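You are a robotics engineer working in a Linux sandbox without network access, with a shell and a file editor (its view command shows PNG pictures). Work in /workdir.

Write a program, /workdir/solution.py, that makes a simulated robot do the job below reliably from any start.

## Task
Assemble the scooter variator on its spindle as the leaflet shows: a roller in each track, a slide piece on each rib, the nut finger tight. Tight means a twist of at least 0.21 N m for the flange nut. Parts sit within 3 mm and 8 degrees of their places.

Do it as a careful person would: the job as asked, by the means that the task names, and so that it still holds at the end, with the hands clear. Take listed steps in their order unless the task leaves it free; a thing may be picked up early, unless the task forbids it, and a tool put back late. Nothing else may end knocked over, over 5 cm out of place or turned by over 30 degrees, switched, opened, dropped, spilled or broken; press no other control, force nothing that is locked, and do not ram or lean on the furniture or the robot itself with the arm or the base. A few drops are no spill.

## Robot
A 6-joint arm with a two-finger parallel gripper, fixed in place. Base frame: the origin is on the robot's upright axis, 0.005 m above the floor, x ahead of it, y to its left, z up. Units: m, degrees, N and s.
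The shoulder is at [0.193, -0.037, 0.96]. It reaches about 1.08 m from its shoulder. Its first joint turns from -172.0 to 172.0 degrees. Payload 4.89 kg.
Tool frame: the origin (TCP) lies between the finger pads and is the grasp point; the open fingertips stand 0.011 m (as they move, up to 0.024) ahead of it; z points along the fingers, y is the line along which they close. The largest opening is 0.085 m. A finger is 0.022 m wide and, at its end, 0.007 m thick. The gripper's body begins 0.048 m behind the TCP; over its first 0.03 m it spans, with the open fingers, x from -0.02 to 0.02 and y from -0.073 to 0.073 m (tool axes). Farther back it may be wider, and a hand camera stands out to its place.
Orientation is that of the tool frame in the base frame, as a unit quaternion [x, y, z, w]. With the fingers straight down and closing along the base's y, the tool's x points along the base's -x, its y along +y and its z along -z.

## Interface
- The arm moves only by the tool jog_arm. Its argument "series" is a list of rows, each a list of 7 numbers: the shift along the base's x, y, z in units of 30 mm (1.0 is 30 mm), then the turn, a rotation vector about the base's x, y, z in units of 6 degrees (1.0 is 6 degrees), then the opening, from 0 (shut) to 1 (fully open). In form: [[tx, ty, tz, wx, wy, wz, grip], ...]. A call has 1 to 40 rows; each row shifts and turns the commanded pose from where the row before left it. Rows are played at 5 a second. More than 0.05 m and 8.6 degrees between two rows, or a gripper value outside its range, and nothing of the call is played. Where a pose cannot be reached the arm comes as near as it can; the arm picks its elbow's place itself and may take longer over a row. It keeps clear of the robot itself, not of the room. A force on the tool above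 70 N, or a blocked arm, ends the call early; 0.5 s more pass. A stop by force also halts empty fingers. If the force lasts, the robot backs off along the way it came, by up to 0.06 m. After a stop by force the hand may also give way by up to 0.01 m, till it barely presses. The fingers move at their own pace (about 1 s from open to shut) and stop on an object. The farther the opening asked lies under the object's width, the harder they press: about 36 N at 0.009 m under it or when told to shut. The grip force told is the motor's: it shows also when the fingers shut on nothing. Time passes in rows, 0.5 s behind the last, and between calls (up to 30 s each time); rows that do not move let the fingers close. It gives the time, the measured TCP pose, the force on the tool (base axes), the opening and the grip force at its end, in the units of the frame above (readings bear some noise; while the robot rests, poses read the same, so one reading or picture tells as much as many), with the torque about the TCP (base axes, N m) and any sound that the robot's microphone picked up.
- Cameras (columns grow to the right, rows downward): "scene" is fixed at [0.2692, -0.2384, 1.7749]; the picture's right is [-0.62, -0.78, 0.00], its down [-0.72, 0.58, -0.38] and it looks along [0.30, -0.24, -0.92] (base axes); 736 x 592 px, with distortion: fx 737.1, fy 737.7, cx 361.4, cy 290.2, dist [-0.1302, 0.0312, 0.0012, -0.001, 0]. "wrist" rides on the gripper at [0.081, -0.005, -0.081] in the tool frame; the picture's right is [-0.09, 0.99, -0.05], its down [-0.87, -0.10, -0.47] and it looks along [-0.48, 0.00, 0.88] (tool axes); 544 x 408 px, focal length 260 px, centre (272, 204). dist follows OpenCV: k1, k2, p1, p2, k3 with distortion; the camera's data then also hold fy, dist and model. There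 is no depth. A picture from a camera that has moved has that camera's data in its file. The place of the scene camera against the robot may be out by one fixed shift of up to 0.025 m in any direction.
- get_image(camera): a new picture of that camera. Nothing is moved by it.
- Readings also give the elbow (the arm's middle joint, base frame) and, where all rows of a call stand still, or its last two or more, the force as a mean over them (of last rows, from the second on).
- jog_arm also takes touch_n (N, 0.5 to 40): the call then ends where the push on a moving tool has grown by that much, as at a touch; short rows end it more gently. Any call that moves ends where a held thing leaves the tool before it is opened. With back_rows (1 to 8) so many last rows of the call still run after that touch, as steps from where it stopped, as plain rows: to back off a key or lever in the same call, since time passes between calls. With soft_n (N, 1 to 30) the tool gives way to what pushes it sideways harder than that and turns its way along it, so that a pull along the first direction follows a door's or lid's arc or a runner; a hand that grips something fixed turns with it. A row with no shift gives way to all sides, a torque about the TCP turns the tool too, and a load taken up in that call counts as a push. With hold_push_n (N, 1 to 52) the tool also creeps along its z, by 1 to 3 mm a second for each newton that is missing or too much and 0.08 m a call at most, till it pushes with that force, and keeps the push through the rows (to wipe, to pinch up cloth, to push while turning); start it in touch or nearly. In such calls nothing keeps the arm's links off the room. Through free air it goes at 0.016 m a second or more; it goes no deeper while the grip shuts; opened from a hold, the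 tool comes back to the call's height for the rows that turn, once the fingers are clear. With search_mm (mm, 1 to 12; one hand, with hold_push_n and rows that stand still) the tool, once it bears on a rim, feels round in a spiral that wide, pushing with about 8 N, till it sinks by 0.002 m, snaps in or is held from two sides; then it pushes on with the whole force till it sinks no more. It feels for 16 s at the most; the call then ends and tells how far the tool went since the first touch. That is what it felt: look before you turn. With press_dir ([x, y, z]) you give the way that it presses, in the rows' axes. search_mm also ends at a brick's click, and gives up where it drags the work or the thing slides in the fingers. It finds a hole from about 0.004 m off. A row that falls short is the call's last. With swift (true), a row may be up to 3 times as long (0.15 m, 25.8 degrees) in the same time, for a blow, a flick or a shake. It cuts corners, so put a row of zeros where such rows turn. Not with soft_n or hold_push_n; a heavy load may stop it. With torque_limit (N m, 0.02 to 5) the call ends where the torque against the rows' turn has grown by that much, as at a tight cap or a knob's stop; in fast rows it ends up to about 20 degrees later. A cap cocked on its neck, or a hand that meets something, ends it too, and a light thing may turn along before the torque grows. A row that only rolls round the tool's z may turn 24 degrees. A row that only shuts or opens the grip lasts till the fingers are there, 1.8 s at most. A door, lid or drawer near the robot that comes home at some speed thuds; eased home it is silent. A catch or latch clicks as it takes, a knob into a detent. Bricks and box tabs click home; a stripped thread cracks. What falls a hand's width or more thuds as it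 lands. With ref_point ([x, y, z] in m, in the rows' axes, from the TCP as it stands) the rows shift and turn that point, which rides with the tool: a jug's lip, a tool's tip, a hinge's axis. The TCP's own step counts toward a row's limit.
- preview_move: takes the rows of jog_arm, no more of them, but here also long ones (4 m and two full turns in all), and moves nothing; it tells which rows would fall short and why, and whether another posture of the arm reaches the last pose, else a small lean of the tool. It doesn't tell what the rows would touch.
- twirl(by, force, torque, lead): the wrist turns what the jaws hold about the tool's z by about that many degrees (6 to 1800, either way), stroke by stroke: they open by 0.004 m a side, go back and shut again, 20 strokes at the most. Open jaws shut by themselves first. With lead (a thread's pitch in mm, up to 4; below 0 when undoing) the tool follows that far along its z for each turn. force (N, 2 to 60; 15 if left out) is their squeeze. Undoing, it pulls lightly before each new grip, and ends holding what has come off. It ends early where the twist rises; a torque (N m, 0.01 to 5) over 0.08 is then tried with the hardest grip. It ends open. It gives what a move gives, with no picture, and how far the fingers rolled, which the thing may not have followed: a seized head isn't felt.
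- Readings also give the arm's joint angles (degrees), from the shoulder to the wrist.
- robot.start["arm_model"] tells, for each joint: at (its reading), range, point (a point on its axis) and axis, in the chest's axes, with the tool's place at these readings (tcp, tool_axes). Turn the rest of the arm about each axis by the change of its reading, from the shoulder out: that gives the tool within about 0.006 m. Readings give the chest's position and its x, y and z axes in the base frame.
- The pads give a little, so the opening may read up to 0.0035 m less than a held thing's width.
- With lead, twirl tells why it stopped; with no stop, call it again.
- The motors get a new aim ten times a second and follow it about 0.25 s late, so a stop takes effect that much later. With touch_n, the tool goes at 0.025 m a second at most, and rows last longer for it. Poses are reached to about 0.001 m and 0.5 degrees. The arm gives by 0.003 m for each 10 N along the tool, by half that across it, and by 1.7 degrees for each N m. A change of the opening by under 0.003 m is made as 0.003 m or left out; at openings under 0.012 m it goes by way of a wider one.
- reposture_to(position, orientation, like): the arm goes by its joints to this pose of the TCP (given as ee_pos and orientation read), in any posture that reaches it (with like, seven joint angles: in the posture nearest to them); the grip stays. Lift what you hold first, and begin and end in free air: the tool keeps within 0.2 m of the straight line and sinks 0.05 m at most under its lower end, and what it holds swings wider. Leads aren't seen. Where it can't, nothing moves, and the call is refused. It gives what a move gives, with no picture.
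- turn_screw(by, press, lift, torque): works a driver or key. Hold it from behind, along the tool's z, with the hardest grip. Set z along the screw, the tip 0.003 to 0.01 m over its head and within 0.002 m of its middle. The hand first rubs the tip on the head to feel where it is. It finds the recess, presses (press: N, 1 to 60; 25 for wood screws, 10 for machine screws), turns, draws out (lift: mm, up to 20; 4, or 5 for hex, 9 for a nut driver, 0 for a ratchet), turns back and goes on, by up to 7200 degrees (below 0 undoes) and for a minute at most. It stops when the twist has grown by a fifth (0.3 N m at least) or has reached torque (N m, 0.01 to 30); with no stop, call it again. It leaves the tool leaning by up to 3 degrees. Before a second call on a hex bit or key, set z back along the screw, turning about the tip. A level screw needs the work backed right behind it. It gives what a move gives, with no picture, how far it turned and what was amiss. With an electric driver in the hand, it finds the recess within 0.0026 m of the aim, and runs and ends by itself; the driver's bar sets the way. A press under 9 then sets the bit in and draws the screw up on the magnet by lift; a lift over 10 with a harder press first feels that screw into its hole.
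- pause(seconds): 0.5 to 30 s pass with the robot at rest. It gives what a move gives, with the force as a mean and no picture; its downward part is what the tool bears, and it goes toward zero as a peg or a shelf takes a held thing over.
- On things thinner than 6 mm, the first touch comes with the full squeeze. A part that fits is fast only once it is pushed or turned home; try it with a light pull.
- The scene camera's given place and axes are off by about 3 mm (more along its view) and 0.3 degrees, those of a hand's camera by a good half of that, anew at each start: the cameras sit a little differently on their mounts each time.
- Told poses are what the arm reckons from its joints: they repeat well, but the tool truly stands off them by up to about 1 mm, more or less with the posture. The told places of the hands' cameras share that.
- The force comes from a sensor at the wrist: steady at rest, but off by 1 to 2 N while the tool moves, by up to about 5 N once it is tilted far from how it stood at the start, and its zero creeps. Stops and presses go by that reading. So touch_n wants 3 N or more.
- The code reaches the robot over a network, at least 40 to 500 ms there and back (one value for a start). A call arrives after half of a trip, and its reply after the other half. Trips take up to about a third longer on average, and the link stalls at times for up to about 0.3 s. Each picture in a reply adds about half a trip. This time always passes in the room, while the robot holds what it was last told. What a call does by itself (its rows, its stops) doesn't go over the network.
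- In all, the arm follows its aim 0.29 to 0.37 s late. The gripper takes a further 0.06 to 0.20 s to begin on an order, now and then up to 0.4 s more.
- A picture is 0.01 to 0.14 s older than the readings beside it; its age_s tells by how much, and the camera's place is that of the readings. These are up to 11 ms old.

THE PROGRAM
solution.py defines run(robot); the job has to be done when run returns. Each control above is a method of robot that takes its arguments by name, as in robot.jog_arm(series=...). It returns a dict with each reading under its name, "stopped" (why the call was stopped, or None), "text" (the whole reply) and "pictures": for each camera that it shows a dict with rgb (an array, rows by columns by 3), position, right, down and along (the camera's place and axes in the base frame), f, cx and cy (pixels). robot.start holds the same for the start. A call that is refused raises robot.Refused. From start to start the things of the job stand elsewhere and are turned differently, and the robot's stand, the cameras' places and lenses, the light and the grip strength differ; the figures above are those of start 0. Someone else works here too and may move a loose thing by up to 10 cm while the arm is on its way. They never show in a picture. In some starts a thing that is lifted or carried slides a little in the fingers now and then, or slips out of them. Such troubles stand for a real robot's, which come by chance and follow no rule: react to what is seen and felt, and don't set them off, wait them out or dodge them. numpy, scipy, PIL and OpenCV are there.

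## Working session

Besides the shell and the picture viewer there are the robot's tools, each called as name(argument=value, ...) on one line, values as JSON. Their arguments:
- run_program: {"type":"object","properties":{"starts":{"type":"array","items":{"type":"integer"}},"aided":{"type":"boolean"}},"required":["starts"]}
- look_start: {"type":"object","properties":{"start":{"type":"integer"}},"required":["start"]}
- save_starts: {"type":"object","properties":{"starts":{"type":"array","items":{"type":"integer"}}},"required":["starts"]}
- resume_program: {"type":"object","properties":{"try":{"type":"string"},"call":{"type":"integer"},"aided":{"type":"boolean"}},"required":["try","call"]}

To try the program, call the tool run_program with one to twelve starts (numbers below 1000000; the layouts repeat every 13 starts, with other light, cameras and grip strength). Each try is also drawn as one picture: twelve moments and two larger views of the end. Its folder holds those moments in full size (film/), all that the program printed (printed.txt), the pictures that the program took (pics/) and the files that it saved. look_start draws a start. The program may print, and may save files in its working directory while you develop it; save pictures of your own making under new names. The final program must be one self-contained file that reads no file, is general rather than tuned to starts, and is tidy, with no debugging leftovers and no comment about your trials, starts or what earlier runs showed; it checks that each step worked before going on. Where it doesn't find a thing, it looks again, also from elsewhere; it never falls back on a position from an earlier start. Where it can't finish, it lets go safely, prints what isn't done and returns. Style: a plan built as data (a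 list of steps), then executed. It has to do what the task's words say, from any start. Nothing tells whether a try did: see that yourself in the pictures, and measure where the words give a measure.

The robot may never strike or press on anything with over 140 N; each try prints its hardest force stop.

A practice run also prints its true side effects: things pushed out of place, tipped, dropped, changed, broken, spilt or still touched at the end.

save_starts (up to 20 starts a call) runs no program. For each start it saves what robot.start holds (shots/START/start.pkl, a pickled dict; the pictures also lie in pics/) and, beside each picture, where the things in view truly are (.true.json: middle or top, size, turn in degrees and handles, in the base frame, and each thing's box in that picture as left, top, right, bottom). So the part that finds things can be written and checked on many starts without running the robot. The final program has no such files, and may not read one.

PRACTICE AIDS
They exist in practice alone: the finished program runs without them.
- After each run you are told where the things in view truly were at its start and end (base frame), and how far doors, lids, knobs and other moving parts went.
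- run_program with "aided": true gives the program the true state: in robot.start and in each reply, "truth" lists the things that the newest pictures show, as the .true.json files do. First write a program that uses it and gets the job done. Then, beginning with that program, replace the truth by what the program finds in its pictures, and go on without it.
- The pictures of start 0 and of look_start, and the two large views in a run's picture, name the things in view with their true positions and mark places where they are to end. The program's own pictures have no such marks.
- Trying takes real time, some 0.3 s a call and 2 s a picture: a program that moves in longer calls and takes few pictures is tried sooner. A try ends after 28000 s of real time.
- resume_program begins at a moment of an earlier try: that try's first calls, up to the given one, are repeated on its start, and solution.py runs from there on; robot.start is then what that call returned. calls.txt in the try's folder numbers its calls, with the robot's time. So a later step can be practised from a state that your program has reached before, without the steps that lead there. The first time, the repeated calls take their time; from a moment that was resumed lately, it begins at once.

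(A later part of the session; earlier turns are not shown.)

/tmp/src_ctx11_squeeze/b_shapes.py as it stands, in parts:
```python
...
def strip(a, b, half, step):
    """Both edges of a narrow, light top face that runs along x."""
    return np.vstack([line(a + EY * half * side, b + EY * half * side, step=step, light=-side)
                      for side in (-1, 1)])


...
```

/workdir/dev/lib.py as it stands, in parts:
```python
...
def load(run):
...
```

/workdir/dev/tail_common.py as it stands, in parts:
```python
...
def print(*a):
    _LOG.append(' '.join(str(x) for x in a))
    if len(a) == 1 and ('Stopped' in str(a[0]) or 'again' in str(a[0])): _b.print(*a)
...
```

run_program(starts=[145,146,147,148,149,150,151,152,153,154,155,156])

```text
start 145: the program ran to its end; ended at 998 s after 508 calls; force stops 0; side effects: none; picture: runs/056_start145/film.png
truly, at the start (base frame, m): steel drive bush middle [0.663, 0.124, 0.75], turned 86.0 degrees; sliding pulley middle [0.778, 0.23, 0.752], turned -98.0 degrees; green roller middle [0.625, -0.231, 0.741], turned -143.0 degrees; green roller middle [0.642, 0.048, 0.741], turned -15.0 degrees; green roller middle [0.68, -0.232, 0.741], turned 162.0 degrees; green roller middle [0.867, 0.177, 0.743], turned -32.0 degrees; green roller middle [0.771, -0.173, 0.751], turned -173.0 degrees; green roller middle [0.922, 0.081, 0.741], turned 170.0 degrees; gold ramp plate middle [0.899, 0.18, 0.74], turned -93.0 degrees; white slide piece middle [0.953, 0.17, 0.741], turned -68.0 degrees; white slide piece middle [0.775, 0.096, 0.747], turned -124.0 degrees; white slide piece middle [0.779, -0.095, 0.751], turned -69.0 degrees; black thrust washer middle [0.721, -0.156, 0.746], turned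 -93.0 degrees; flange nut middle [0.7, 0.259, 0.739], turned 42.0 degrees
truly, at the end (base frame, m): sliding pulley middle [0.81, 0.045, 0.792], turned -103.0 degrees; gold ramp plate middle [0.809, 0.043, 0.813], turned -104.0 degrees; white slide piece middle [0.836, 0.072, 0.811], turned 47.0 degrees; white slide piece middle [0.774, 0.053, 0.811], turned 166.0 degrees; white slide piece middle [0.82, 0.008, 0.811], turned -73.0 degrees; black thrust washer middle [0.809, 0.044, 0.822], turned -10.0 degrees; flange nut middle [0.81, 0.044, 0.83], turned 31.0 degrees; scooter variator leaflet middle [1.037, -0.067, 0.864], turned -107.0 degrees
slide piece 2 onto a rib: the part slipped out of the fingers; trying again
thrust washer onto the spindle: the part slipped out of the fingers; trying again
The variator is assembled and its nut is tight.

start 146: the program ran to its end; ended at 1117 s after 520 calls; force stops 0; side effects: none; picture: runs/056_start146/film.png
truly, at the start (base frame, m): steel drive bush middle [0.696, 0.168, 0.761], turned -45.0 degrees; sliding pulley middle [0.629, 0.221, 0.764], turned 151.0 degrees; green roller middle [0.719, -0.013, 0.762], turned 49.0 degrees; green roller middle [0.619, -0.137, 0.752], turned -49.0 degrees; green roller middle [0.703, -0.156, 0.752], turned -19.0 degrees; green roller middle [0.872, -0.157, 0.752], turned 28.0 degrees; green roller middle [0.874, 0.195, 0.752], turned -44.0 degrees; green roller middle [0.686, 0.068, 0.752], turned 174.0 degrees; gold ramp plate middle [0.855, 0.305, 0.751], turned 137.0 degrees; white slide piece middle [0.658, 0.134, 0.752], turned -35.0 degrees; white slide piece middle [0.78, 0.254, 0.752], turned 41.0 degrees; white slide piece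 middle [0.917, 0.155, 0.752], turned 104.0 degrees; black thrust washer middle [0.714, -0.103, 0.757], turned -87.0 degrees; flange nut middle [0.612, 0.083, 0.75], turned -162.0 degrees
truly, at the end (base frame, m): sliding pulley middle [0.782, 0.135, 0.803], turned 139.0 degrees; gold ramp plate middle [0.782, 0.135, 0.825], turned 139.0 degrees; white slide piece middle [0.745, 0.142, 0.822], turned 170.0 degrees; white slide piece middle [0.806, 0.163, 0.822], turned 49.0 degrees; white slide piece middle [0.794, 0.099, 0.822], turned -72.0 degrees; black thrust washer middle [0.782, 0.135, 0.833], turned -117.0 degrees; flange nut middle [0.782, 0.135, 0.841], turned 8.0 degrees; scooter variator leaflet middle [1.055, 0.071, 0.878], turned -105.0 degrees
roller 2 into a track: the part slipped out of the fingers; trying again
roller 3 into a track: the fingers did not close on the part as planned; trying again
The variator is assembled and its nut is tight.

start 147: the program ran to its end; ended at 1032 s after 509 calls; force stops 0; side effects: none; picture: runs/056_start147/film.png
truly, at the start (base frame, m): steel drive bush middle [0.62, 0.098, 0.758], turned 99.0 degrees; sliding pulley middle [0.633, 0.399, 0.761], turned -140.0 degrees; green roller middle [0.725, 0.079, 0.759], turned 56.0 degrees; green roller middle [0.77, 0.165, 0.759], turned 6.0 degrees; green roller middle [0.925, 0.156, 0.749], turned -106.0 degrees; green roller middle [0.856, -0.011, 0.747], turned 65.0 degrees; green roller middle [0.619, 0.181, 0.749], turned -61.0 degrees; green roller middle [0.833, 0.33, 0.755], turned -138.0 degrees; gold ramp plate middle [0.88, 0.399, 0.748], turned -92.0 degrees; white slide piece middle [0.685, 0.208, 0.749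], turned -70.0 degrees; white slide piece middle [0.852, 0.27, 0.755], turned -33.0 degrees; white slide piece middle [0.696, 0.244, 0.749], turned 109.0 degrees; black thrust washer middle [0.751, 0.038, 0.754], turned -99.0 degrees; flange nut middle [0.686, 0.305, 0.747], turned -3.0 degrees
truly, at the end (base frame, m): sliding pulley middle [0.795, 0.27, 0.801], turned 148.0 degrees; green roller middle [0.774, 0.259, 0.8], turned -152.0 degrees; green roller middle [0.814, 0.28, 0.8], turned -151.0 degrees; green roller middle [0.776, 0.282, 0.801], turned 148.0 degrees; green roller middle [0.796, 0.292, 0.801], turned 86.0 degrees; gold ramp plate middle [0.796, 0.269, 0.822], turned -92.0 degrees; white slide piece middle [0.816, 0.302, 0.82], turned 59.0 degrees; white slide piece middle [0.813, 0.236, 0.82], turned -63.0 degrees; white slide piece middle [0.757, 0.271, 0.82], turned 177.0 degrees; black thrust washer middle [0.795, 0.269, 0.831], turned -84.0 degrees; flange nut middle [0.796, 0.269, 0.839], turned 73.0 degrees; scooter variator leaflet middle [1.064, 0.206, 0.864], turned -94.0 degrees
slide piece 3 onto a rib: the slide piece is not where it was seen; trying again
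The variator is assembled and its nut is tight.

start 148: the program ran to its end; ended at 1083 s after 525 calls; force stops 0; side effects: none; picture: runs/056_start148/film.png
truly, at the start (base frame, m): steel drive bush middle [0.72, 0.281, 0.751], turned -45.0 degrees; sliding pulley middle [0.784, 0.385, 0.753], turned -64.0 degrees; green roller middle [0.848, 0.114, 0.742], turned 0.0 degrees; green roller middle [0.804, 0.148, 0.742], turned 11.0 degrees; green roller middle [0.945, -0.092, 0.742], turned 176.0 degrees; green roller middle [0.942, 0.216, 0.747], turned 133.0 degrees; green roller middle [0.976, -0.026, 0.742], turned 4.0 degrees; green roller middle [0.825, 0.027, 0.752], turned 23.0 degrees; gold ramp plate middle [0.959, 0.374, 0.741], turned -95.0 degrees; white slide piece middle [0.794, 0.196, 0.742], turned 25.0 degrees; white slide piece middle [0.716, 0.192, 0.742], turned -86.0 degrees; white slide piece middle [0.811, 0.07, 0.752], turned 38.0 degrees; black thrust washer middle [0.875, 0.041, 0.747], turned -117.0 degrees; flange nut middle [0.855, 0.3, 0.74], turned 28.0 degrees
truly, at the end (base frame, m): sliding pulley middle [0.887, 0.202, 0.792], turned -91.0 degrees; green roller middle [0.867, 0.192, 0.792], turned -151.0 degrees; gold ramp plate middle [0.887, 0.202, 0.813], turned -91.0 degrees; white slide piece middle [0.905, 0.17, 0.81], turned -61.0 degrees; white slide piece middle [0.85, 0.203, 0.81], turned 179.0 degrees; white slide piece middle [0.906, 0.234, 0.81], turned 59.0 degrees; black thrust washer middle [0.888, 0.202, 0.821], turned -94.0 degrees; flange nut middle [0.888, 0.202, 0.828], turned -180.0 degrees; scooter variator leaflet middle [1.153, 0.121, 0.862], turned -87.0 degrees
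thrust washer onto the spindle: the thrust washer is not where it was seen; trying again
The variator is assembled and its nut is tight.

start 149: the program ran to its end; ended at 1075 s after 502 calls; force stops 0; side effects: none; picture: runs/056_start149/film.png
truly, at the start (base frame, m): steel drive bush middle [0.717, 0.271, 0.764], turned -63.0 degrees; sliding pulley middle [0.754, 0.411, 0.766], turned 13.0 degrees; green roller middle [0.686, -0.066, 0.755], turned 65.0 degrees; green roller middle [0.748, 0.211, 0.755], turned 94.0 degrees; green roller middle [0.99, -0.016, 0.755], turned -35.0 degrees; green roller middle [0.673, 0.125, 0.755], turned -59.0 degrees; green roller middle [0.665, 0.011, 0.755], turned 128.0 degrees; green roller middle [0.703, 0.241, 0.755], turned -120.0 degrees; gold ramp plate middle [0.907, 0.385, 0.754], turned -102.0 degrees; white slide piece middle [0.659, 0.214, 0.755], turned -134.0 degrees; white slide piece middle [0.823, -0.061, 0.755], turned -144.0 degrees; white slide piece middle [0.938, 0.19, 0.755], turned -126.0 degrees; black thrust washer middle [0.851, 0.026, 0.761], turned -76.0 degrees; flange nut middle [0.865, 0.311, 0.753], turned 120.0 degrees
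truly, at the end (base frame, m): sliding pulley middle [0.854, 0.228, 0.805], turned 22.0 degrees; gold ramp plate middle [0.853, 0.228, 0.826], turned -98.0 degrees; white slide piece middle [0.877, 0.258, 0.824], turned 52.0 degrees; white slide piece middle [0.817, 0.234, 0.824], turned 172.0 degrees; white slide piece middle [0.867, 0.194, 0.824], turned -68.0 degrees; black thrust washer middle [0.853, 0.228, 0.834], turned -62.0 degrees; flange nut middle [0.853, 0.228, 0.842], turned 113.0 degrees; scooter variator leaflet middle [1.119, 0.228, 0.87], turned -91.0 degrees
flange nut on and finger tight: the fingers did not close on the part as planned; trying again
The variator is assembled and its nut is tight.

start 150: the program ran to its end; ended at 1311 s after 543 calls; force stops 0; side effects: none; picture: runs/056_start150/film.png
truly, at the start (base frame, m): steel drive bush middle [0.684, 0.228, 0.751], turned -46.0 degrees; sliding pulley middle [0.73, 0.341, 0.754], turned 169.0 degrees; green roller middle [0.62, 0.099, 0.742], turned -2.0 degrees; green roller middle [0.818, 0.015, 0.752], turned -10.0 degrees; green roller middle [0.656, -0.16, 0.742], turned -165.0 degrees; green roller middle [0.835, 0.293, 0.742], turned 35.0 degrees; green roller middle [0.92, 0.195, 0.742], turned 1.0 degrees; green roller middle [0.865, 0.216, 0.748], turned 18.0 degrees; gold ramp plate middle [0.84, 0.358, 0.741], turned -30.0 degrees; white slide piece middle [0.656, 0.259, 0.742], turned 134.0 degrees; white slide piece middle [0.663, -0.104, 0.742], turned -94.0 degrees; white slide piece middle [0.656, 0.147, 0.742], turned -94.0 degrees; black thrust washer middle [0.782, 0.046, 0.748], turned -114.0 degrees; flange nut middle [0.692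, 0.186, 0.74], turned -144.0 degrees
truly, at the end (base frame, m): steel drive bush middle [0.812, 0.192, 0.79], turned -71.0 degrees; sliding pulley middle [0.812, 0.191, 0.793], turned 141.0 degrees; green roller middle [0.808, 0.17, 0.793], turned -98.0 degrees; green roller middle [0.795, 0.205, 0.794], turned 137.0 degrees; green roller middle [0.791, 0.183, 0.793], turned -159.0 degrees; green roller middle [0.816, 0.214, 0.792], turned 81.0 degrees; green roller middle [0.834, 0.199, 0.792], turned 21.0 degrees; green roller middle [0.829, 0.177, 0.792], turned 141.0 degrees; gold ramp plate middle [0.84, 0.358, 0.741], turned -30.0 degrees; white slide piece middle [0.656, 0.259, 0.742], turned 134.0 degrees; white slide piece middle [0.663, -0.104, 0.742], turned -94.0 degrees; white slide piece middle [0.656, 0.147, 0.742], turned -94.0 degrees; black thrust washer middle [0.782, 0.046, 0.748], turned -114.0 degrees; flange nut middle [0.692, 0.186, 0.74], turned -144.0 degrees; scooter variator leaflet middle [1.065, 0.114, 0.857], turned -95.0 degrees
roller 6 into a track: the part slipped out of the fingers; trying again
roller 6 into a track: the roller lies where the fingers cannot take it; trying again
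roller 6 into a track: the roller lies where the fingers cannot take it; trying again
roller 6 into a track: the roller lies where the fingers cannot take it; trying again
roller 6 into a track: the roller lies where the fingers cannot take it; trying again
roller 6 into a track: the roller lies where the fingers cannot take it; trying again
roller 6 into a track: the roller lies where the fingers cannot take it; trying again
roller 6 into a track: the roller lies where the fingers cannot take it; trying again
roller 6 into a track: the roller lies where the fingers cannot take it; trying again
roller 6 into a track: the roller lies where the fingers cannot take it; trying again
roller 6 into a track: the roller lies where the fingers cannot take it; trying again
roller 6 into a track: the roller lies where the fingers cannot take it; trying again
Stopped: 12 attempts came to nothing
Not done: roller 6 into a track; count the rollers; ramp plate over the ribs; slide piece 1 onto a rib; slide piece 2 onto a rib; slide piece 3 onto a rib; count the slide pieces; thrust washer onto the spindle; flange nut on and finger tight; take the hand clear

start 151: the program ran to its end; ended at 1132 s after 534 calls; force stops 0; side effects: none; picture: runs/056_start151/film.png
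truly, at the start (base frame, m): steel drive bush middle [0.315, 0.598, 0.752], turned -74.0 degrees; sliding pulley middle [0.123, 0.493, 0.754], turned 177.0 degrees; green roller middle [0.212, 0.553, 0.743], turned -59.0 degrees; green roller middle [0.128, 0.768, 0.743], turned 38.0 degrees; green roller middle [0.247, 0.579, 0.743], turned -94.0 degrees; green roller middle [0.406, 0.875, 0.743], turned 148.0 degrees; green roller middle [0.329, 0.794, 0.753], turned -76.0 degrees; green roller middle [0.259, 0.627, 0.743], turned 5.0 degrees; gold ramp plate middle [-0.007, 0.565, 0.742], turned 37.0 degrees; white slide piece middle [0.129, 0.594, 0.749], turned -21.0 degrees; white slide piece middle [0.072, 0.708, 0.743], turned 178.0 degrees; white slide piece middle [0.31, 0.919, 0.743], turned -80.0 degrees; black thrust washer middle [0.268, 0.732, 0.749], turned 40.0 degrees; flange nut middle [0.452, 0.829, 0.742], turned 164.0 degrees
truly, at the end (base frame, m): sliding pulley middle [0.153, 0.643, 0.792], turned 174.0 degrees; gold ramp plate middle [0.153, 0.643, 0.813], turned 53.0 degrees; white slide piece middle [0.12, 0.629, 0.81], turned -157.0 degrees; white slide piece middle [0.157, 0.679, 0.81], turned 84.0 degrees; white slide piece middle [0.182, 0.621, 0.81], turned -36.0 degrees; flange nut middle [0.153, 0.643, 0.828], turned -46.0 degrees; scooter variator leaflet middle [-0.013, 0.854, 0.862], turned 63.0 degrees
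roller 3 into a track: the fingers did not close on the part as planned; trying again
The variator is assembled and its nut is tight.

start 152: the program ran to its end; ended at 1083 s after 521 calls; force stops 0; side effects: none; picture: runs/056_start152/film.png
truly, at the start (base frame, m): steel drive bush middle [0.54, -0.32, 0.767], turned 90.0 degrees; sliding pulley middle [0.542, -0.225, 0.769], turned 127.0 degrees; green roller middle [0.67, -0.376, 0.763], turned -167.0 degrees; green roller middle [0.648, -0.207, 0.76], turned 48.0 degrees; green roller middle [0.533, -0.554, 0.767], turned -126.0 degrees; green roller middle [0.494, -0.452, 0.757], turned 57.0 degrees; green roller middle [0.715, -0.42, 0.758], turned 136.0 degrees; green roller middle [0.411, -0.436, 0.758], turned 2.0 degrees; gold ramp plate middle [0.687, -0.221, 0.757], turned -91.0 degrees; white slide piece middle [0.448, -0.5, 0.758], turned 62.0 degrees; white slide piece middle [0.506, -0.416, 0.758], turned 36.0 degrees; white slide piece middle [0.482, -0.358, 0.758], turned 75.0 degrees; black thrust washer middle [0.571, -0.613, 0.763], turned -73.0 degrees; flange nut middle [0.495, -0.399, 0.756], turned -112.0 degrees
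truly, at the end (base frame, m): sliding pulley middle [0.611, -0.408, 0.808], turned 150.0 degrees; gold ramp plate middle [0.61, -0.409, 0.83], turned -90.0 degrees; white slide piece middle [0.629, -0.44, 0.828], turned -59.0 degrees; white slide piece middle [0.63, -0.375, 0.828], turned 59.0 degrees; white slide piece middle [0.573, -0.408, 0.828], turned 179.0 degrees; black thrust washer middle [0.61, -0.408, 0.838], turned -124.0 degrees; flange nut middle [0.611, -0.409, 0.846], turned -46.0 degrees; scooter variator leaflet middle [0.863, -0.443, 0.879], turned -90.0 degrees
drive bush onto the spindle: the drive bush is not where it was seen; trying again
roller 1 into a track: the part slipped out of the fingers; trying again
flange nut on and finger tight: the part slipped out of the fingers; trying again
The variator is assembled and its nut is tight.

start 153: the program ran to its end; ended at 976 s after 469 calls; force stops 0; side effects: none; picture: runs/056_start153/film.png
truly, at the start (base frame, m): steel drive bush middle [0.771, 0.212, 0.758], turned 152.0 degrees; sliding pulley middle [0.664, 0.215, 0.76], turned -13.0 degrees; green roller middle [0.903, 0.204, 0.749], turned -160.0 degrees; green roller middle [0.695, -0.17, 0.749], turned 114.0 degrees; green roller middle [0.791, -0.081, 0.759], turned -30.0 degrees; green roller middle [0.923, 0.167, 0.749], turned -144.0 degrees; green roller middle [0.756, 0.124, 0.755], turned 96.0 degrees; green roller middle [0.718, 0.123, 0.749], turned -152.0 degrees; gold ramp plate middle [0.821, 0.28, 0.748], turned -76.0 degrees; white slide piece middle [0.805, 0.249, 0.752], turned 86.0 degrees; white slide piece middle [0.937, -0.181, 0.75], turned 135.0 degrees; white slide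 piece middle [0.632, 0.114, 0.75], turned -145.0 degrees; black thrust washer middle [0.862, -0.028, 0.755], turned -111.0 degrees; flange nut middle [0.916, 0.098, 0.748], turned 25.0 degrees
truly, at the end (base frame, m): sliding pulley middle [0.807, 0.109, 0.798], turned -74.0 degrees; green roller middle [0.823, 0.124, 0.798], turned -134.0 degrees; green roller middle [0.802, 0.129, 0.798], turned 106.0 degrees; green roller middle [0.787, 0.114, 0.798], turned -14.0 degrees; green roller middle [0.793, 0.094, 0.798], turned 46.0 degrees; gold ramp plate middle [0.808, 0.109, 0.818], turned -74.0 degrees; white slide piece middle [0.816, 0.143, 0.816], turned 77.0 degrees; white slide piece middle [0.833, 0.084, 0.816], turned -45.0 degrees; white slide piece middle [0.773, 0.099, 0.816], turned -165.0 degrees; black thrust washer middle [0.808, 0.109, 0.826], turned -38.0 degrees; flange nut middle [0.808, 0.109, 0.834], turned -93.0 degrees; scooter variator leaflet middle [1.071, 0.148, 0.879], turned -71.0 degrees
The variator is assembled and its nut is tight.

start 154: the program ran to its end; ended at 898 s after 465 calls; force stops 0; side effects: none; picture: runs/056_start154/film.png
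truly, at the start (base frame, m): steel drive bush middle [0.749, 0.264, 0.76], turned -64.0 degrees; sliding pulley middle [0.825, 0.216, 0.762], turned -106.0 degrees; green roller middle [0.934, -0.104, 0.751], turned -168.0 degrees; green roller middle [0.887, 0.018, 0.756], turned -121.0 degrees; green roller middle [0.909, 0.126, 0.756], turned -110.0 degrees; green roller middle [0.658, -0.205, 0.751], turned 179.0 degrees; green roller middle [0.914, -0.175, 0.751], turned 4.0 degrees; green roller middle [0.723, 0.031, 0.751], turned 107.0 degrees; gold ramp plate middle [0.986, 0.218, 0.75], turned -103.0 degrees; white slide piece middle [0.692, -0.197, 0.751], turned 6.0 degrees; white slide piece middle [0.755, 0.13, 0.751], turned 129.0 degrees; white slide piece middle [0.846, -0.051, 0.761], turned -142.0 degrees; black thrust washer middle [0.778, -0.129, 0.756], turned -120.0 degrees; flange nut middle [0.739, 0.09, 0.749], turned 112.0 degrees
truly, at the end (base frame, m): sliding pulley middle [0.863, 0.072, 0.8], turned -102.0 degrees; gold ramp plate middle [0.863, 0.072, 0.821], turned -101.0 degrees; white slide piece middle [0.887, 0.1, 0.819], turned 49.0 degrees; white slide piece middle [0.827, 0.08, 0.819], turned 168.0 degrees; white slide piece middle [0.874, 0.038, 0.819], turned -72.0 degrees; black thrust washer middle [0.863, 0.073, 0.829], turned -105.0 degrees; flange nut middle [0.863, 0.073, 0.837], turned -162.0 degrees; scooter variator leaflet middle [1.088, -0.099, 0.88], turned -95.0 degrees
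roller 1 into a track: the fingers did not close on the part as planned; trying again
The variator is assembled and its nut is tight.

start 155: the program ran to its end; ended at 1294 s after 667 calls; force stops 0; side effects: va roller1 on the floor; va roller1 was dropped, not set down; picture: runs/056_start155/film.png
truly, at the start (base frame, m): steel drive bush middle [0.762, -0.033, 0.766], turned -61.0 degrees; sliding pulley middle [0.705, 0.481, 0.768], turned 100.0 degrees; green roller middle [0.909, 0.014, 0.756], turned -167.0 degrees; green roller middle [0.636, 0.026, 0.756], turned 21.0 degrees; green roller middle [0.877, 0.226, 0.756], turned 108.0 degrees; green roller middle [0.883, 0.544, 0.756], turned 49.0 degrees; green roller middle [0.857, 0.266, 0.767], turned 119.0 degrees; green roller middle [0.804, 0.271, 0.762], turned -89.0 degrees; gold ramp plate middle [0.809, 0.434, 0.755], turned -103.0 degrees; white slide piece middle [0.83, 0.221, 0.767], turned 60.0 degrees; white slide piece middle [0.628, 0.356, 0.757], turned 115.0 degrees; white slide piece middle [0.629, 0.112, 0.757], turned -73.0 degrees; black thrust washer middle [0.829, 0.179, 0.763], turned -62.0 degrees; flange nut middle [0.709, 0.296, 0.755], turned -163.0 degrees
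truly, at the end (base frame, m): steel drive bush middle [0.805, 0.322, 0.805], turned -33.0 degrees; sliding pulley middle [0.805, 0.323, 0.807], turned 29.0 degrees; green roller middle [0.786, 0.312, 0.807], turned 31.0 degrees; green roller middle [0.342, 0.047, 0.015], turned -94.0 degrees; green roller middle [0.805, 0.301, 0.807], turned 89.0 degrees; green roller middle [0.805, 0.344, 0.807], turned 89.0 degrees; green roller middle [0.824, 0.311, 0.807], turned -32.0 degrees; green roller middle [0.786, 0.334, 0.807], turned -31.0 degrees; gold ramp plate middle [0.809, 0.434, 0.755], turned -103.0 degrees; white slide piece middle [0.83, 0.221, 0.767], turned 60.0 degrees; white slide piece middle [0.628, 0.356, 0.757], turned 115.0 degrees; white slide piece middle [0.629, 0.112, 0.757], turned -73.0 degrees; black thrust washer middle [0.829, 0.179, 0.763], turned -62.0 degrees; flange nut middle [0.709, 0.296, 0.755], turned -163.0 degrees; scooter variator leaflet middle [1.076, 0.281, 0.877], turned -105.0 degrees
roller 6 into a track: the part slipped out of the fingers; trying again
roller 6 into a track: no roller is in sight; trying again
roller 6 into a track: no roller is in sight; trying again
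roller 6 into a track: no roller is in sight; trying again
roller 6 into a track: no roller is in sight; trying again
roller 6 into a track: no roller is in sight; trying again
roller 6 into a track: no roller is in sight; trying again
roller 6 into a track: no roller is in sight; trying again
roller 6 into a track: no roller is in sight; trying again
roller 6 into a track: no roller is in sight; trying again
roller 6 into a track: no roller is in sight; trying again
roller 6 into a track: no roller is in sight; trying again
Stopped: 12 attempts came to nothing
Not done: roller 6 into a track; count the rollers; ramp plate over the ribs; slide piece 1 onto a rib; slide piece 2 onto a rib; slide piece 3 onto a rib; count the slide pieces; thrust washer onto the spindle; flange nut on and finger tight; take the hand clear

start 156: the program ran to its end; ended at 929 s after 474 calls; force stops 0; side effects: none; picture: runs/056_start156/film.png
truly, at the start (base frame, m): steel drive bush middle [0.586, -0.378, 0.752], turned -45.0 degrees; sliding pulley middle [0.801, -0.302, 0.754], turned -142.0 degrees; green roller middle [0.57, -0.734, 0.743], turned 92.0 degrees; green roller middle [0.58, -0.429, 0.743], turned 89.0 degrees; green roller middle [0.639, -0.582, 0.743], turned -100.0 degrees; green roller middle [0.735, -0.324, 0.743], turned 19.0 degrees; green roller middle [0.463, -0.705, 0.743], turned 125.0 degrees; green roller middle [0.693, -0.295, 0.743], turned -176.0 degrees; gold ramp plate middle [0.845, -0.398, 0.742], turned -64.0 degrees; white slide piece middle [0.737, -0.534, 0.743], turned 177.0 degrees; white slide piece middle [0.662, -0.313, 0.743], turned 65.0 degrees; white slide piece middle [0.648, -0.281, 0.743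], turned -17.0 degrees; black thrust washer middle [0.513, -0.529, 0.748], turned -158.0 degrees; flange nut middle [0.519, -0.37, 0.741], turned -50.0 degrees
truly, at the end (base frame, m): sliding pulley middle [0.692, -0.441, 0.793], turned -144.0 degrees; gold ramp plate middle [0.692, -0.442, 0.814], turned -24.0 degrees; white slide piece middle [0.677, -0.474, 0.811], turned -114.0 degrees; white slide piece middle [0.67, -0.412, 0.811], turned 127.0 degrees; white slide piece middle [0.729, -0.437, 0.811], turned 7.0 degrees; black thrust washer middle [0.693, -0.441, 0.822], turned -55.0 degrees; flange nut middle [0.692, -0.441, 0.829], turned -64.0 degrees; scooter variator leaflet middle [0.844, -0.647, 0.875], turned -142.0 degrees
roller 6 into a track: the part slipped out of the fingers; trying again
thrust washer onto the spindle: the part slipped out of the fingers; trying again
The variator is assembled and its nut is tight.
```

```bash
cd /workdir; ls runs/056_start150 runs/056_start150/pics | head -20; for s in 150 155; do echo == $s; grep -n "left the tool" runs/056_start$s/calls.txt | cut -c1-250; done; sed -n 1,5p runs/056_start150/calls.txt | cut -c1-300; cat dev/slips.py; cat dev/crop.py
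```

```text
runs/056_start150:
calls.txt
film
film.png
pics
printed.txt
solution.py

runs/056_start150/pics:
000_scene.json
000_scene.png
000_wrist.json
000_wrist.png
002_scene.json
002_scene.png
003_wrist.json
003_wrist.png
007_wrist.json
007_wrist.png
009_wrist.json
== 150
== 155
1 1.3 s jog_arm
2 1.6 s get_image
3 2.2 s get_image
4 10.5 s jog_arm
5 12.2 s jog_arm
import glob, re, collections, sys
picks = collections.Counter(); lost = collections.defaultdict(list); slid = collections.defaultdict(list)
n = 0
for f in sorted(glob.glob('/workdir/runs/*/log.txt')):
    run = int(f.split('/')[3][:3])
    if run not in map(int, sys.argv[1:]): continue
    n += 1; kind = None
    for l in open(f):
        m = re.match(r'pick (.*) final (\w+)', l)
        if m: kind = m.group(1) + ('' if m.group(2) == 'True' else ' (aside)'); picks[kind] += 1
        if l.startswith('LOST'): lost[kind].append(f.split('/')[3][9:])
        if 'SLID' in l: slid[kind].append(float(re.findall(r'\[(.*?)\]', l)[0].split()[2]))
print(n, 'runs')
for k in sorted(picks): print(k, picks[k], 'lost', len(lost[k]), 'slid', sorted(slid[k]))
"""crop.py RUN x y z call... : crops of the pictures of these calls round a point (m)."""
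import sys, os, json, glob, numpy as np, cv2
run = '/workdir/runs/' + sys.argv[1]
P = np.array(list(map(float, sys.argv[2:5])))
calls = [int(l.split()[0]) for l in open(run + '/calls.txt') if 'get_image' in l]
pics = sorted(glob.glob(run + '/pics/*.png'), key=lambda f: int(os.path.basename(f).split('_')[0]))
pics = pics[len(pics) - len(calls):]
R, Z = float(os.environ.get('M', 55)), int(os.environ.get('Z', 400))
out = []
for c in map(int, sys.argv[5:]):
    f = pics[calls.index(c)]
    j = json.load(open(f[:-4] + '.json'))
    cam = j.get('camera', j)
    im = cv2.imread(f)
    d = P - np.array(cam['position'])
    z = d @ cam['along']
    fx = cam.get('f', cam.get('fx'))
    u, v = cam['cx'] + fx * (d @ cam['right']) / z, cam['cy'] + fx * (d @ cam['down']) / z
    r = fx * R / 1000 / z
    M = np.array([[Z / 2 / r, 0, Z / 2 - u * Z / 2 / r], [0, Z / 2 / r, Z / 2 - v * Z / 2 / r]])
    t = cv2.warpAffine(im, M, (Z, Z), flags=cv2.INTER_CUBIC)
    cv2.putText(t, str(c), (4, 16), 0, 0.55, (0, 255, 255), 1)
    out.append(t)
n = int(os.environ.get('C', 4))
out += [0 * out[0]] * (-len(out) % n)
os.makedirs('/workdir/v', exist_ok=True)
cv2.imwrite('/workdir/v/a.png', np.vstack([np.hstack(out[i:i + n]) for i in range(0, len(out), n)]))
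```

```bash
cd /workdir && for s in 150 155; do echo == $s; awk 'NF>4' runs/056_start$s/calls.txt | head; python - <<EOF
import glob, json, os, numpy as np
run='runs/056_start$s'
calls=[l.split() for l in open(run+'/calls.txt')]
gi=[(int(c[0]),c[1]) for c in calls if c[3]=='get_image']
pics=sorted(glob.glob(run+'/pics/*.json'), key=lambda f:int(os.path.basename(f).split('_')[0]))
pics=pics[len(pics)-len(gi):]
for (c,t),f in zip(gi,pics):
    if 240<c<310:
        j=json.load(open(f)); cam=j.get('camera',j)
        print(c,t,os.path.basename(f)[:3],np.round(np.array(cam['position'])*1000).astype(int), end=' | ')
EOF
echo; done
```

```text
== 150
242 484.3 278 [770 137 920] | 244 487.6 280 [793 206 920] | 246 495.9 283 [819 274 920] | 248 498.2 285 [796 206 920] | 250 515.4 287 [796 209 924] | 252 517.9 289 [705 183 924] | 255 537.4 293 [ 458   -4 1030] | 257 539.8 295 [ 606  -31 1031] | 259 542.3 297 [ 637  151 1031] | 261 544.6 299 [ 489  177 1030] | 263 548.1 301 [ 521  359 1030] | 265 551.4 303 [ 668  334 1030] | 267 558.2 305 [724 191 920] | 269 560.6 307 [794 208 920] | 271 564.8 310 [774 137 920] | 273 568.1 312 [794 206 921] | 275 576.2 314 [817 275 920] | 277 578.5 316 [797 206 920] | 279 597.9 319 [795 207 924] | 281 600.5 321 [706 182 925] | 284 618.3 324 [ 505  -85 1030] | 286 620.6 326 [ 653 -111 1030] | 288 623.2 328 [ 684   72 1030] | 290 625.5 330 [ 536   98 1030] | 292 628.1 332 [ 568  280 1030] | 294 630.4 335 [ 715  254 1030] | 296 637.0 337 [724 198 921] | 298 639.3 339 [794 208 919] | 300 643.5 341 [766 139 920] | 302 645.9 343 [793 206 919] | 304 653.1 345 [825 271 920] | 306 655.5 347 [797 204 920] | 308 673.0 350 [795 206 925] | 
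== 155
242 432.6 278 [826 311 931] | 254 454.0 291 [754 401 971] | 256 457.0 293 [808 323 972] | 258 461.0 295 [637  29 882] | 260 463.0 297 [550   0 882] | 266 471.9 303 [549   0 868] | 273 487.0 311 [ 572   71 1047] | 275 488.9 313 [ 722   70 1047] | 277 491.8 315 [ 723  255 1046] | 279 493.7 317 [ 574  256 1046] | 281 495.6 319 [ 574  441 1047] | 283 497.4 321 [ 725  440 1047] | 285 522.2 324 [758 310 931] | 287 524.0 326 [814 332 931] | 289 528.1 328 [802 166 884] | 291 530.5 330 [904 201 884] | 293 532.9 332 [959 293 884] | 296 544.5 335 [943 399 884] | 298 546.9 337 [861 470 884] | 300 549.2 339 [754 472 883] | 302 551.6 342 [670 404 883] | 304 554.0 344 [650 298 883] | 306 556.3 346 [701 205 884] | 309 563.3 349 [ 482   73 1046] | 
```

```bash
cd /workdir && sed -n '195,240p' runs/056_start150/calls.txt | awk '{printf "%s %s %s | ", $1,$2,substr($4,1,3)}'; echo; echo; sed -n '258,274p' runs/056_start155/calls.txt | awk '{printf "%s %s %s | ", $1,$2,substr($4,1,3)}'; M=45 Z=480 C=3 python dev/crop.py 056_start150 0.822 0.182 0.795 242 244 246 248 250 252
```

```text
195 395.4 jog | 196 397.6 jog | 197 399.0 jog | 198 400.6 jog | 199 402.7 jog | 200 406.4 jog | 201 406.7 get | 202 409.6 jog | 203 410.0 get | 204 416.8 jog | 205 417.2 get | 206 419.4 jog | 207 419.7 get | 208 421.9 jog | 209 423.4 jog | 210 425.8 jog | 211 427.6 jog | 212 429.4 jog | 213 429.8 get | 214 432.0 jog | 215 436.7 jog | 216 437.1 get | 217 439.0 jog | 218 440.4 jog | 219 441.8 jog | 220 443.3 jog | 221 445.6 jog | 222 447.7 jog | 223 449.1 jog | 224 452.4 jog | 225 454.3 jog | 226 454.7 get | 227 456.7 jog | 228 457.0 get | 229 459.2 jog | 230 459.6 get | 231 461.7 jog | 232 462.1 get | 233 464.3 jog | 234 464.6 get | 235 466.6 jog | 236 466.9 get | 237 477.3 jog | 238 477.7 get | 239 479.8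 jog | 240 480.1 get | 

258 461.0 get | 259 462.9 jog | 260 463.0 get | 261 465.0 jog | 262 466.2 jog | 263 468.4 jog | 264 470.0 jog | 265 471.8 jog | 266 471.9 get | 267 474.7 jog | 268 478.8 jog | 269 480.4 jog | 270 481.6 jog | 271 485.2 jog | 272 486.9 jog | 273 487.0 get | 274 488.8 jog | 
```

View /workdir/v/a.png

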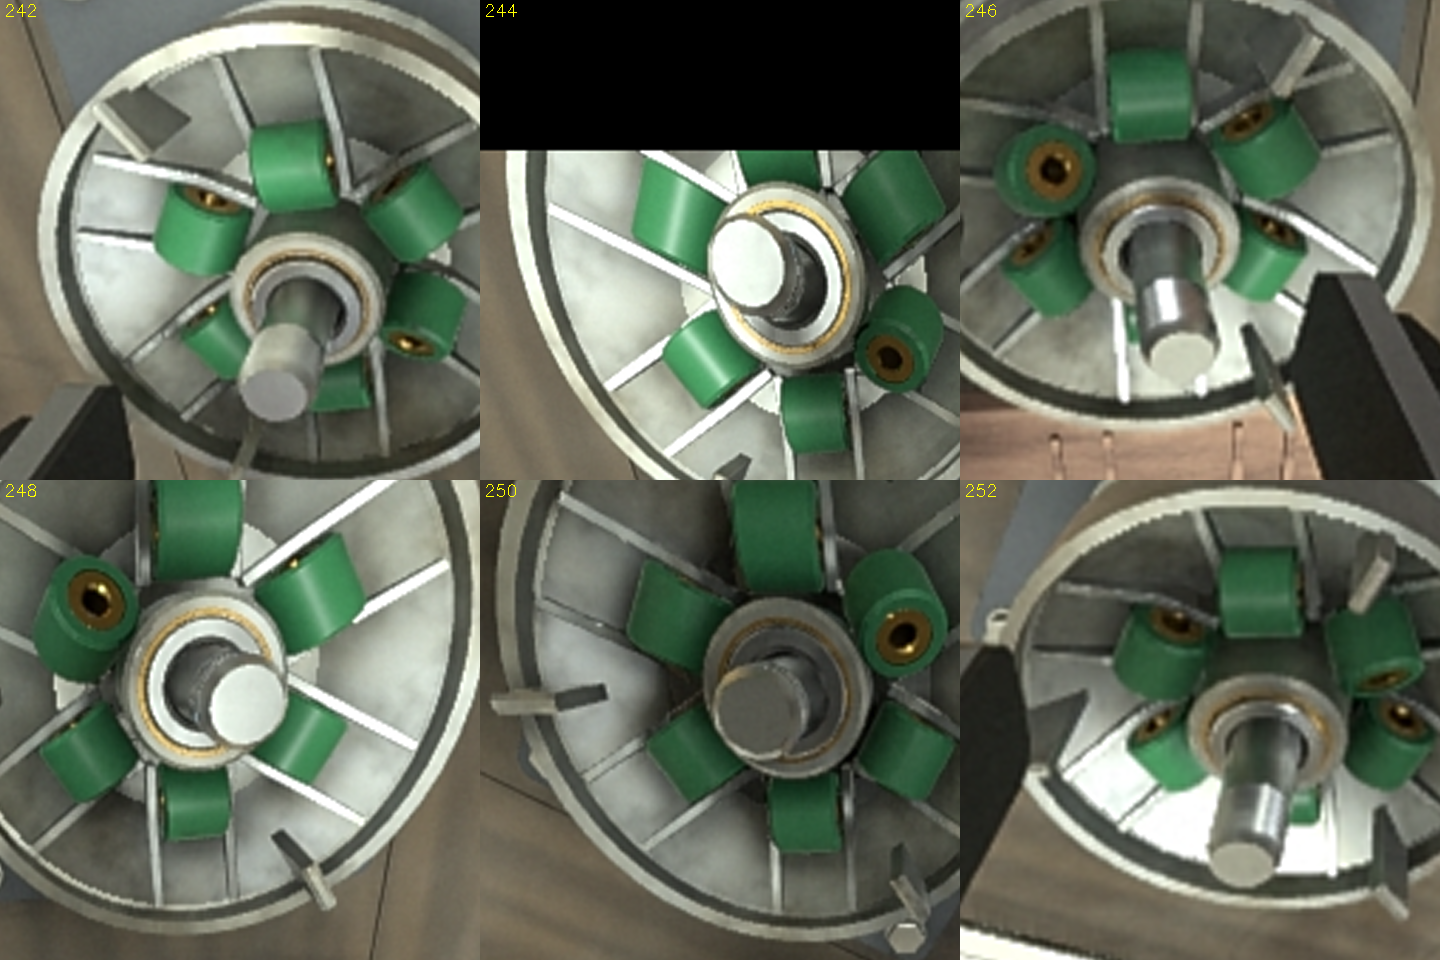

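View /workdir/runs/056_start155/film.png

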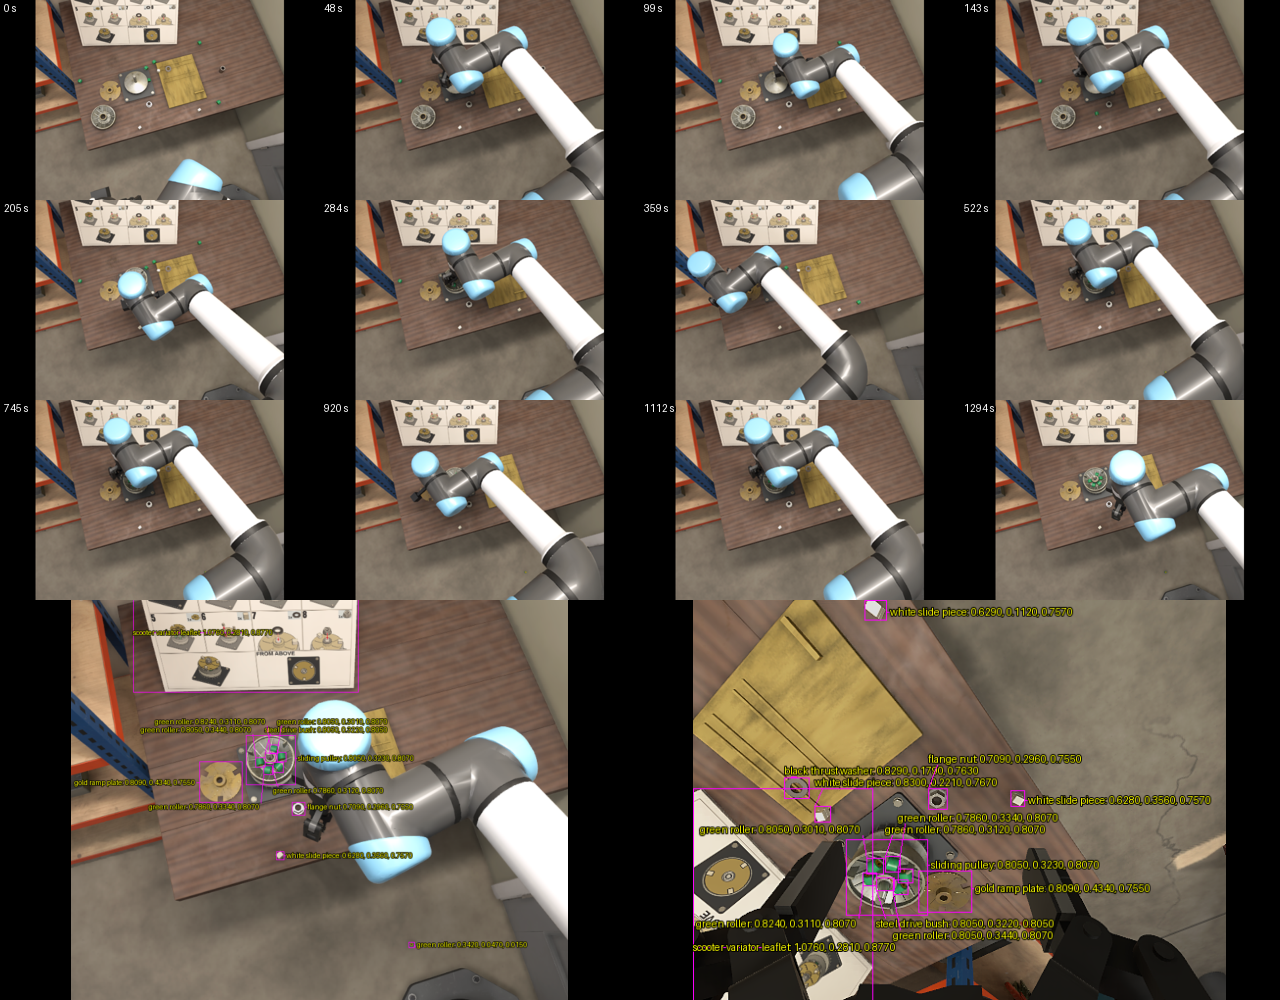

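```bash
cd /workdir && M=75 Z=480 C=3 python dev/crop.py 056_start150 0.822 0.182 0.805 203 216 226; python - <<'EOF'
import glob,re
for f in sorted(glob.glob('/workdir/runs/*/log.txt')):
    run=int(f.split('/')[3][:3])
    if run not in (17,18,25,28,38,39,40,42): continue
    L=open(f).read().split('\n'); kind=None
    for i,l in enumerate(L):
        m=re.match(r'pick (.*) final (\w+)',l)
        if m: kind=m.group(1)+' '+m.group(2)[0]; p=i
        if l.startswith('LOST'):
            prev=[x for x in L[p:i] if 'STOP' not in x and 'NOTE' not in x][-1]
            print(f.split('/')[3], kind, '|', prev.strip()[:22], '|', re.sub(r'LOST (.{0,30}).* ([\d.]+ \[.*)',r'\1 \2',l))
EOF
```

```text
017_start14 roller T | left -0.0 width 11.8 v | stopped in row 5: the held thi 322.3 [ -2.12 -90.66  79.35]
017_start17 roller T | left -0.0 width 12.9 v | stopped in row 5: the held thi 242.1 [272.13 106.64  80.09]
017_start19 roller T | left 0.4 width 12.4 vi | stopped in row 14: the held th 196.4 [-21.42 -45.35 124.85]
017_start23 sliding pulley T | left 0.2 width 25.2 vi | stopped in row 6: the held thi 150.8 [-97.29 -78.62 157.29]
017_start23 roller T | left -0.1 width 12.1 v | stopped in row 18: the held th 292.9 [ 20.39 -40.61 124.79]
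018_start13 roller T | left 0.1 width 12.4 vi | stopped in row 27: the held th 422.2 [-21.35  38.45 112.86]
018_start13 slide piece T | left -0.2 width 9.7 vi | stopped in row 11: the held th 753.3 [ 19.42 100.22  98.26]
018_start19 roller T | left -0.0 width 12.4 v | stopped in row 5: the held thi 333.9 [252.25 -96.38  79.93]
018_start22 slide piece T | left 0.1 width 9.5 vie | stopped in row 19: the held th 605.5 [  78.06 -112.69   78.93]
018_start23 slide piece T | left -0.6 width 9.2 vi | stopped in row 7: the held thi 578.5 [-56.77   7.34 113.92]
025_start39 slide piece T | left -0.1 width 9.6 vi | stopped in row 9: the held thi 588.6 [ 21.83 113.53  79.39]
025_start40 thrust washer T | left 0.3 width 23.1 vi | stopped in row 3: the held thi 601.3 [224.69 -14.54  56.05]
025_start41 roller T | left -0.2 width 12.8 v | stopped in row 5: the held thi 346.2 [-63.33  89.91  80.84]
025_start41 slide piece T | left -0.4 width 9.9 vi | stopped in row 38: the held th 688.1 [-34.12  19.03 125.34]
028_start43 roller T | left 0.3 width 12.8 vi | stopped in row 5: the held thi 377.2 [  88.44 -177.5    81.18]
028_start49 drive bush T | left -0.5 width 18.5 v | stopped in row 10: the held th 121.2 [-14.01  -2.25 140.97]
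028_start49 roller T | left 0.4 width 11.8 vi | stopped in row 9: the held thi 401.6 [-64.5  103.48  79.47]
038_start101 slide piece T | left 0.1 width 9.2 vie | stopped in row 5: the held thi 524.9 [-136.73   33.13   78.23]
038_start101 ramp plate T | left -0.0 width 23.9 v | stopped in row 9: the held thi 598.6 [-100.97   34.32  142.63]
038_start102 slide piece T | left 0.2 width 9.6 vie | stopped in row 5: the held thi 708.7 [122.23  10.57  89.01]
038_start105 thrust washer T | left 0.5 width 24.1 vi | stopped in row 13: the held th 893.2 [ 28.76  -1.29 126.12]
038_start105 thrust washer T | left 0.3 width 24.1 vi | stopped in row 7: the held thi 984.7 [ 33.68 -83.9  108.42]
038_start110 drive bush T | left -0.5 width 18.8 v | stopped in row 5: the held thi 92.5 [ -27.48 -140.26   84.55]
038_start110 roller T | left -0.2 width 12.5 v | stopped in row 13: the held th 485.3 [119.25 116.65  78.85]
038_start110 thrust washer T | over [-0.05  0.27 14.9 | stopped in row 8: the force on 906.9 [ -2.73   4.73 112.85]
038_start111 roller T | left -0.3 width 12.5 v | stopped in row 20: the held th 392.0 [-74.63  79.77  84.75]
038_start112 roller T | pulley [0.19 0.69] -1. | stopped in row 5: the force on 322.8 [ 20.93 -37.57  90.  ]
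039_start117 roller T | left -0.0 width 12.6 v | stopped in row 16: the held th 168.4 [-46.63 -77.55  95.23]
039_start117 flange nut T | left -0.0 width 18.1 v | stopped in row 5: the held thi 805.9 [  97.6  -160.86   72.53]
039_start117 flange nut T | left -0.2 width 18.5 v | stopped in row 9: the held thi 843.9 [ 59.36 -97.67  91.03]
039_start120 sliding pulley T | left -0.2 width 27.6 v | stopped in row 7: the held thi 147.1 [ -38.89 -107.35  121.54]
040_start113 roller T | left -0.1 width 12.9 v | stopped in row 20: the held th 366.3 [-117.08    8.56   80.77]
040_start113 flange nut T | left -0.1 width 18.3 v | stopped in row 12: the held th 805.7 [ -2.47 -48.17 129.97]
040_start124 ramp plate T | left 0.0 width 24.4 vi | stopped in row 5: the held thi 511.1 [-169.2    -1.07   73.7 ]
040_start125 slide piece T | left 0.3 width 9.2 vie | stopped in row 8: the held thi 799.8 [105.11  46.8   99.29]
040_start128 roller T | left 0.3 width 12.4 vi | stopped in row 29: the held th 467.5 [-74.44  -0.43 104.56]
040_start129 roller T | left -0.2 width 12.8 v | stopped in row 7: the held thi 370.3 [ 259.53 -128.54   80.98]
040_start132 roller T | left 0.3 width 12.7 vi | stopped in row 17: the held th 303.1 [-66.07  93.84  80.05]
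040_start132 roller T | left 0.4 width 12.7 vi | stopped in row 6: the held thi 347.6 [181.04   4.55  90.35]
042_start143 roller T | left -0.2 width 12.4 v | stopped in row 7: the held thi 262.8 [-93.53 -71.96  80.81]
042_start143 roller T | left -0.1 width 12.7 v | stopped in row 5: the held thi 408.9 [267.12 154.99  79.11]
```

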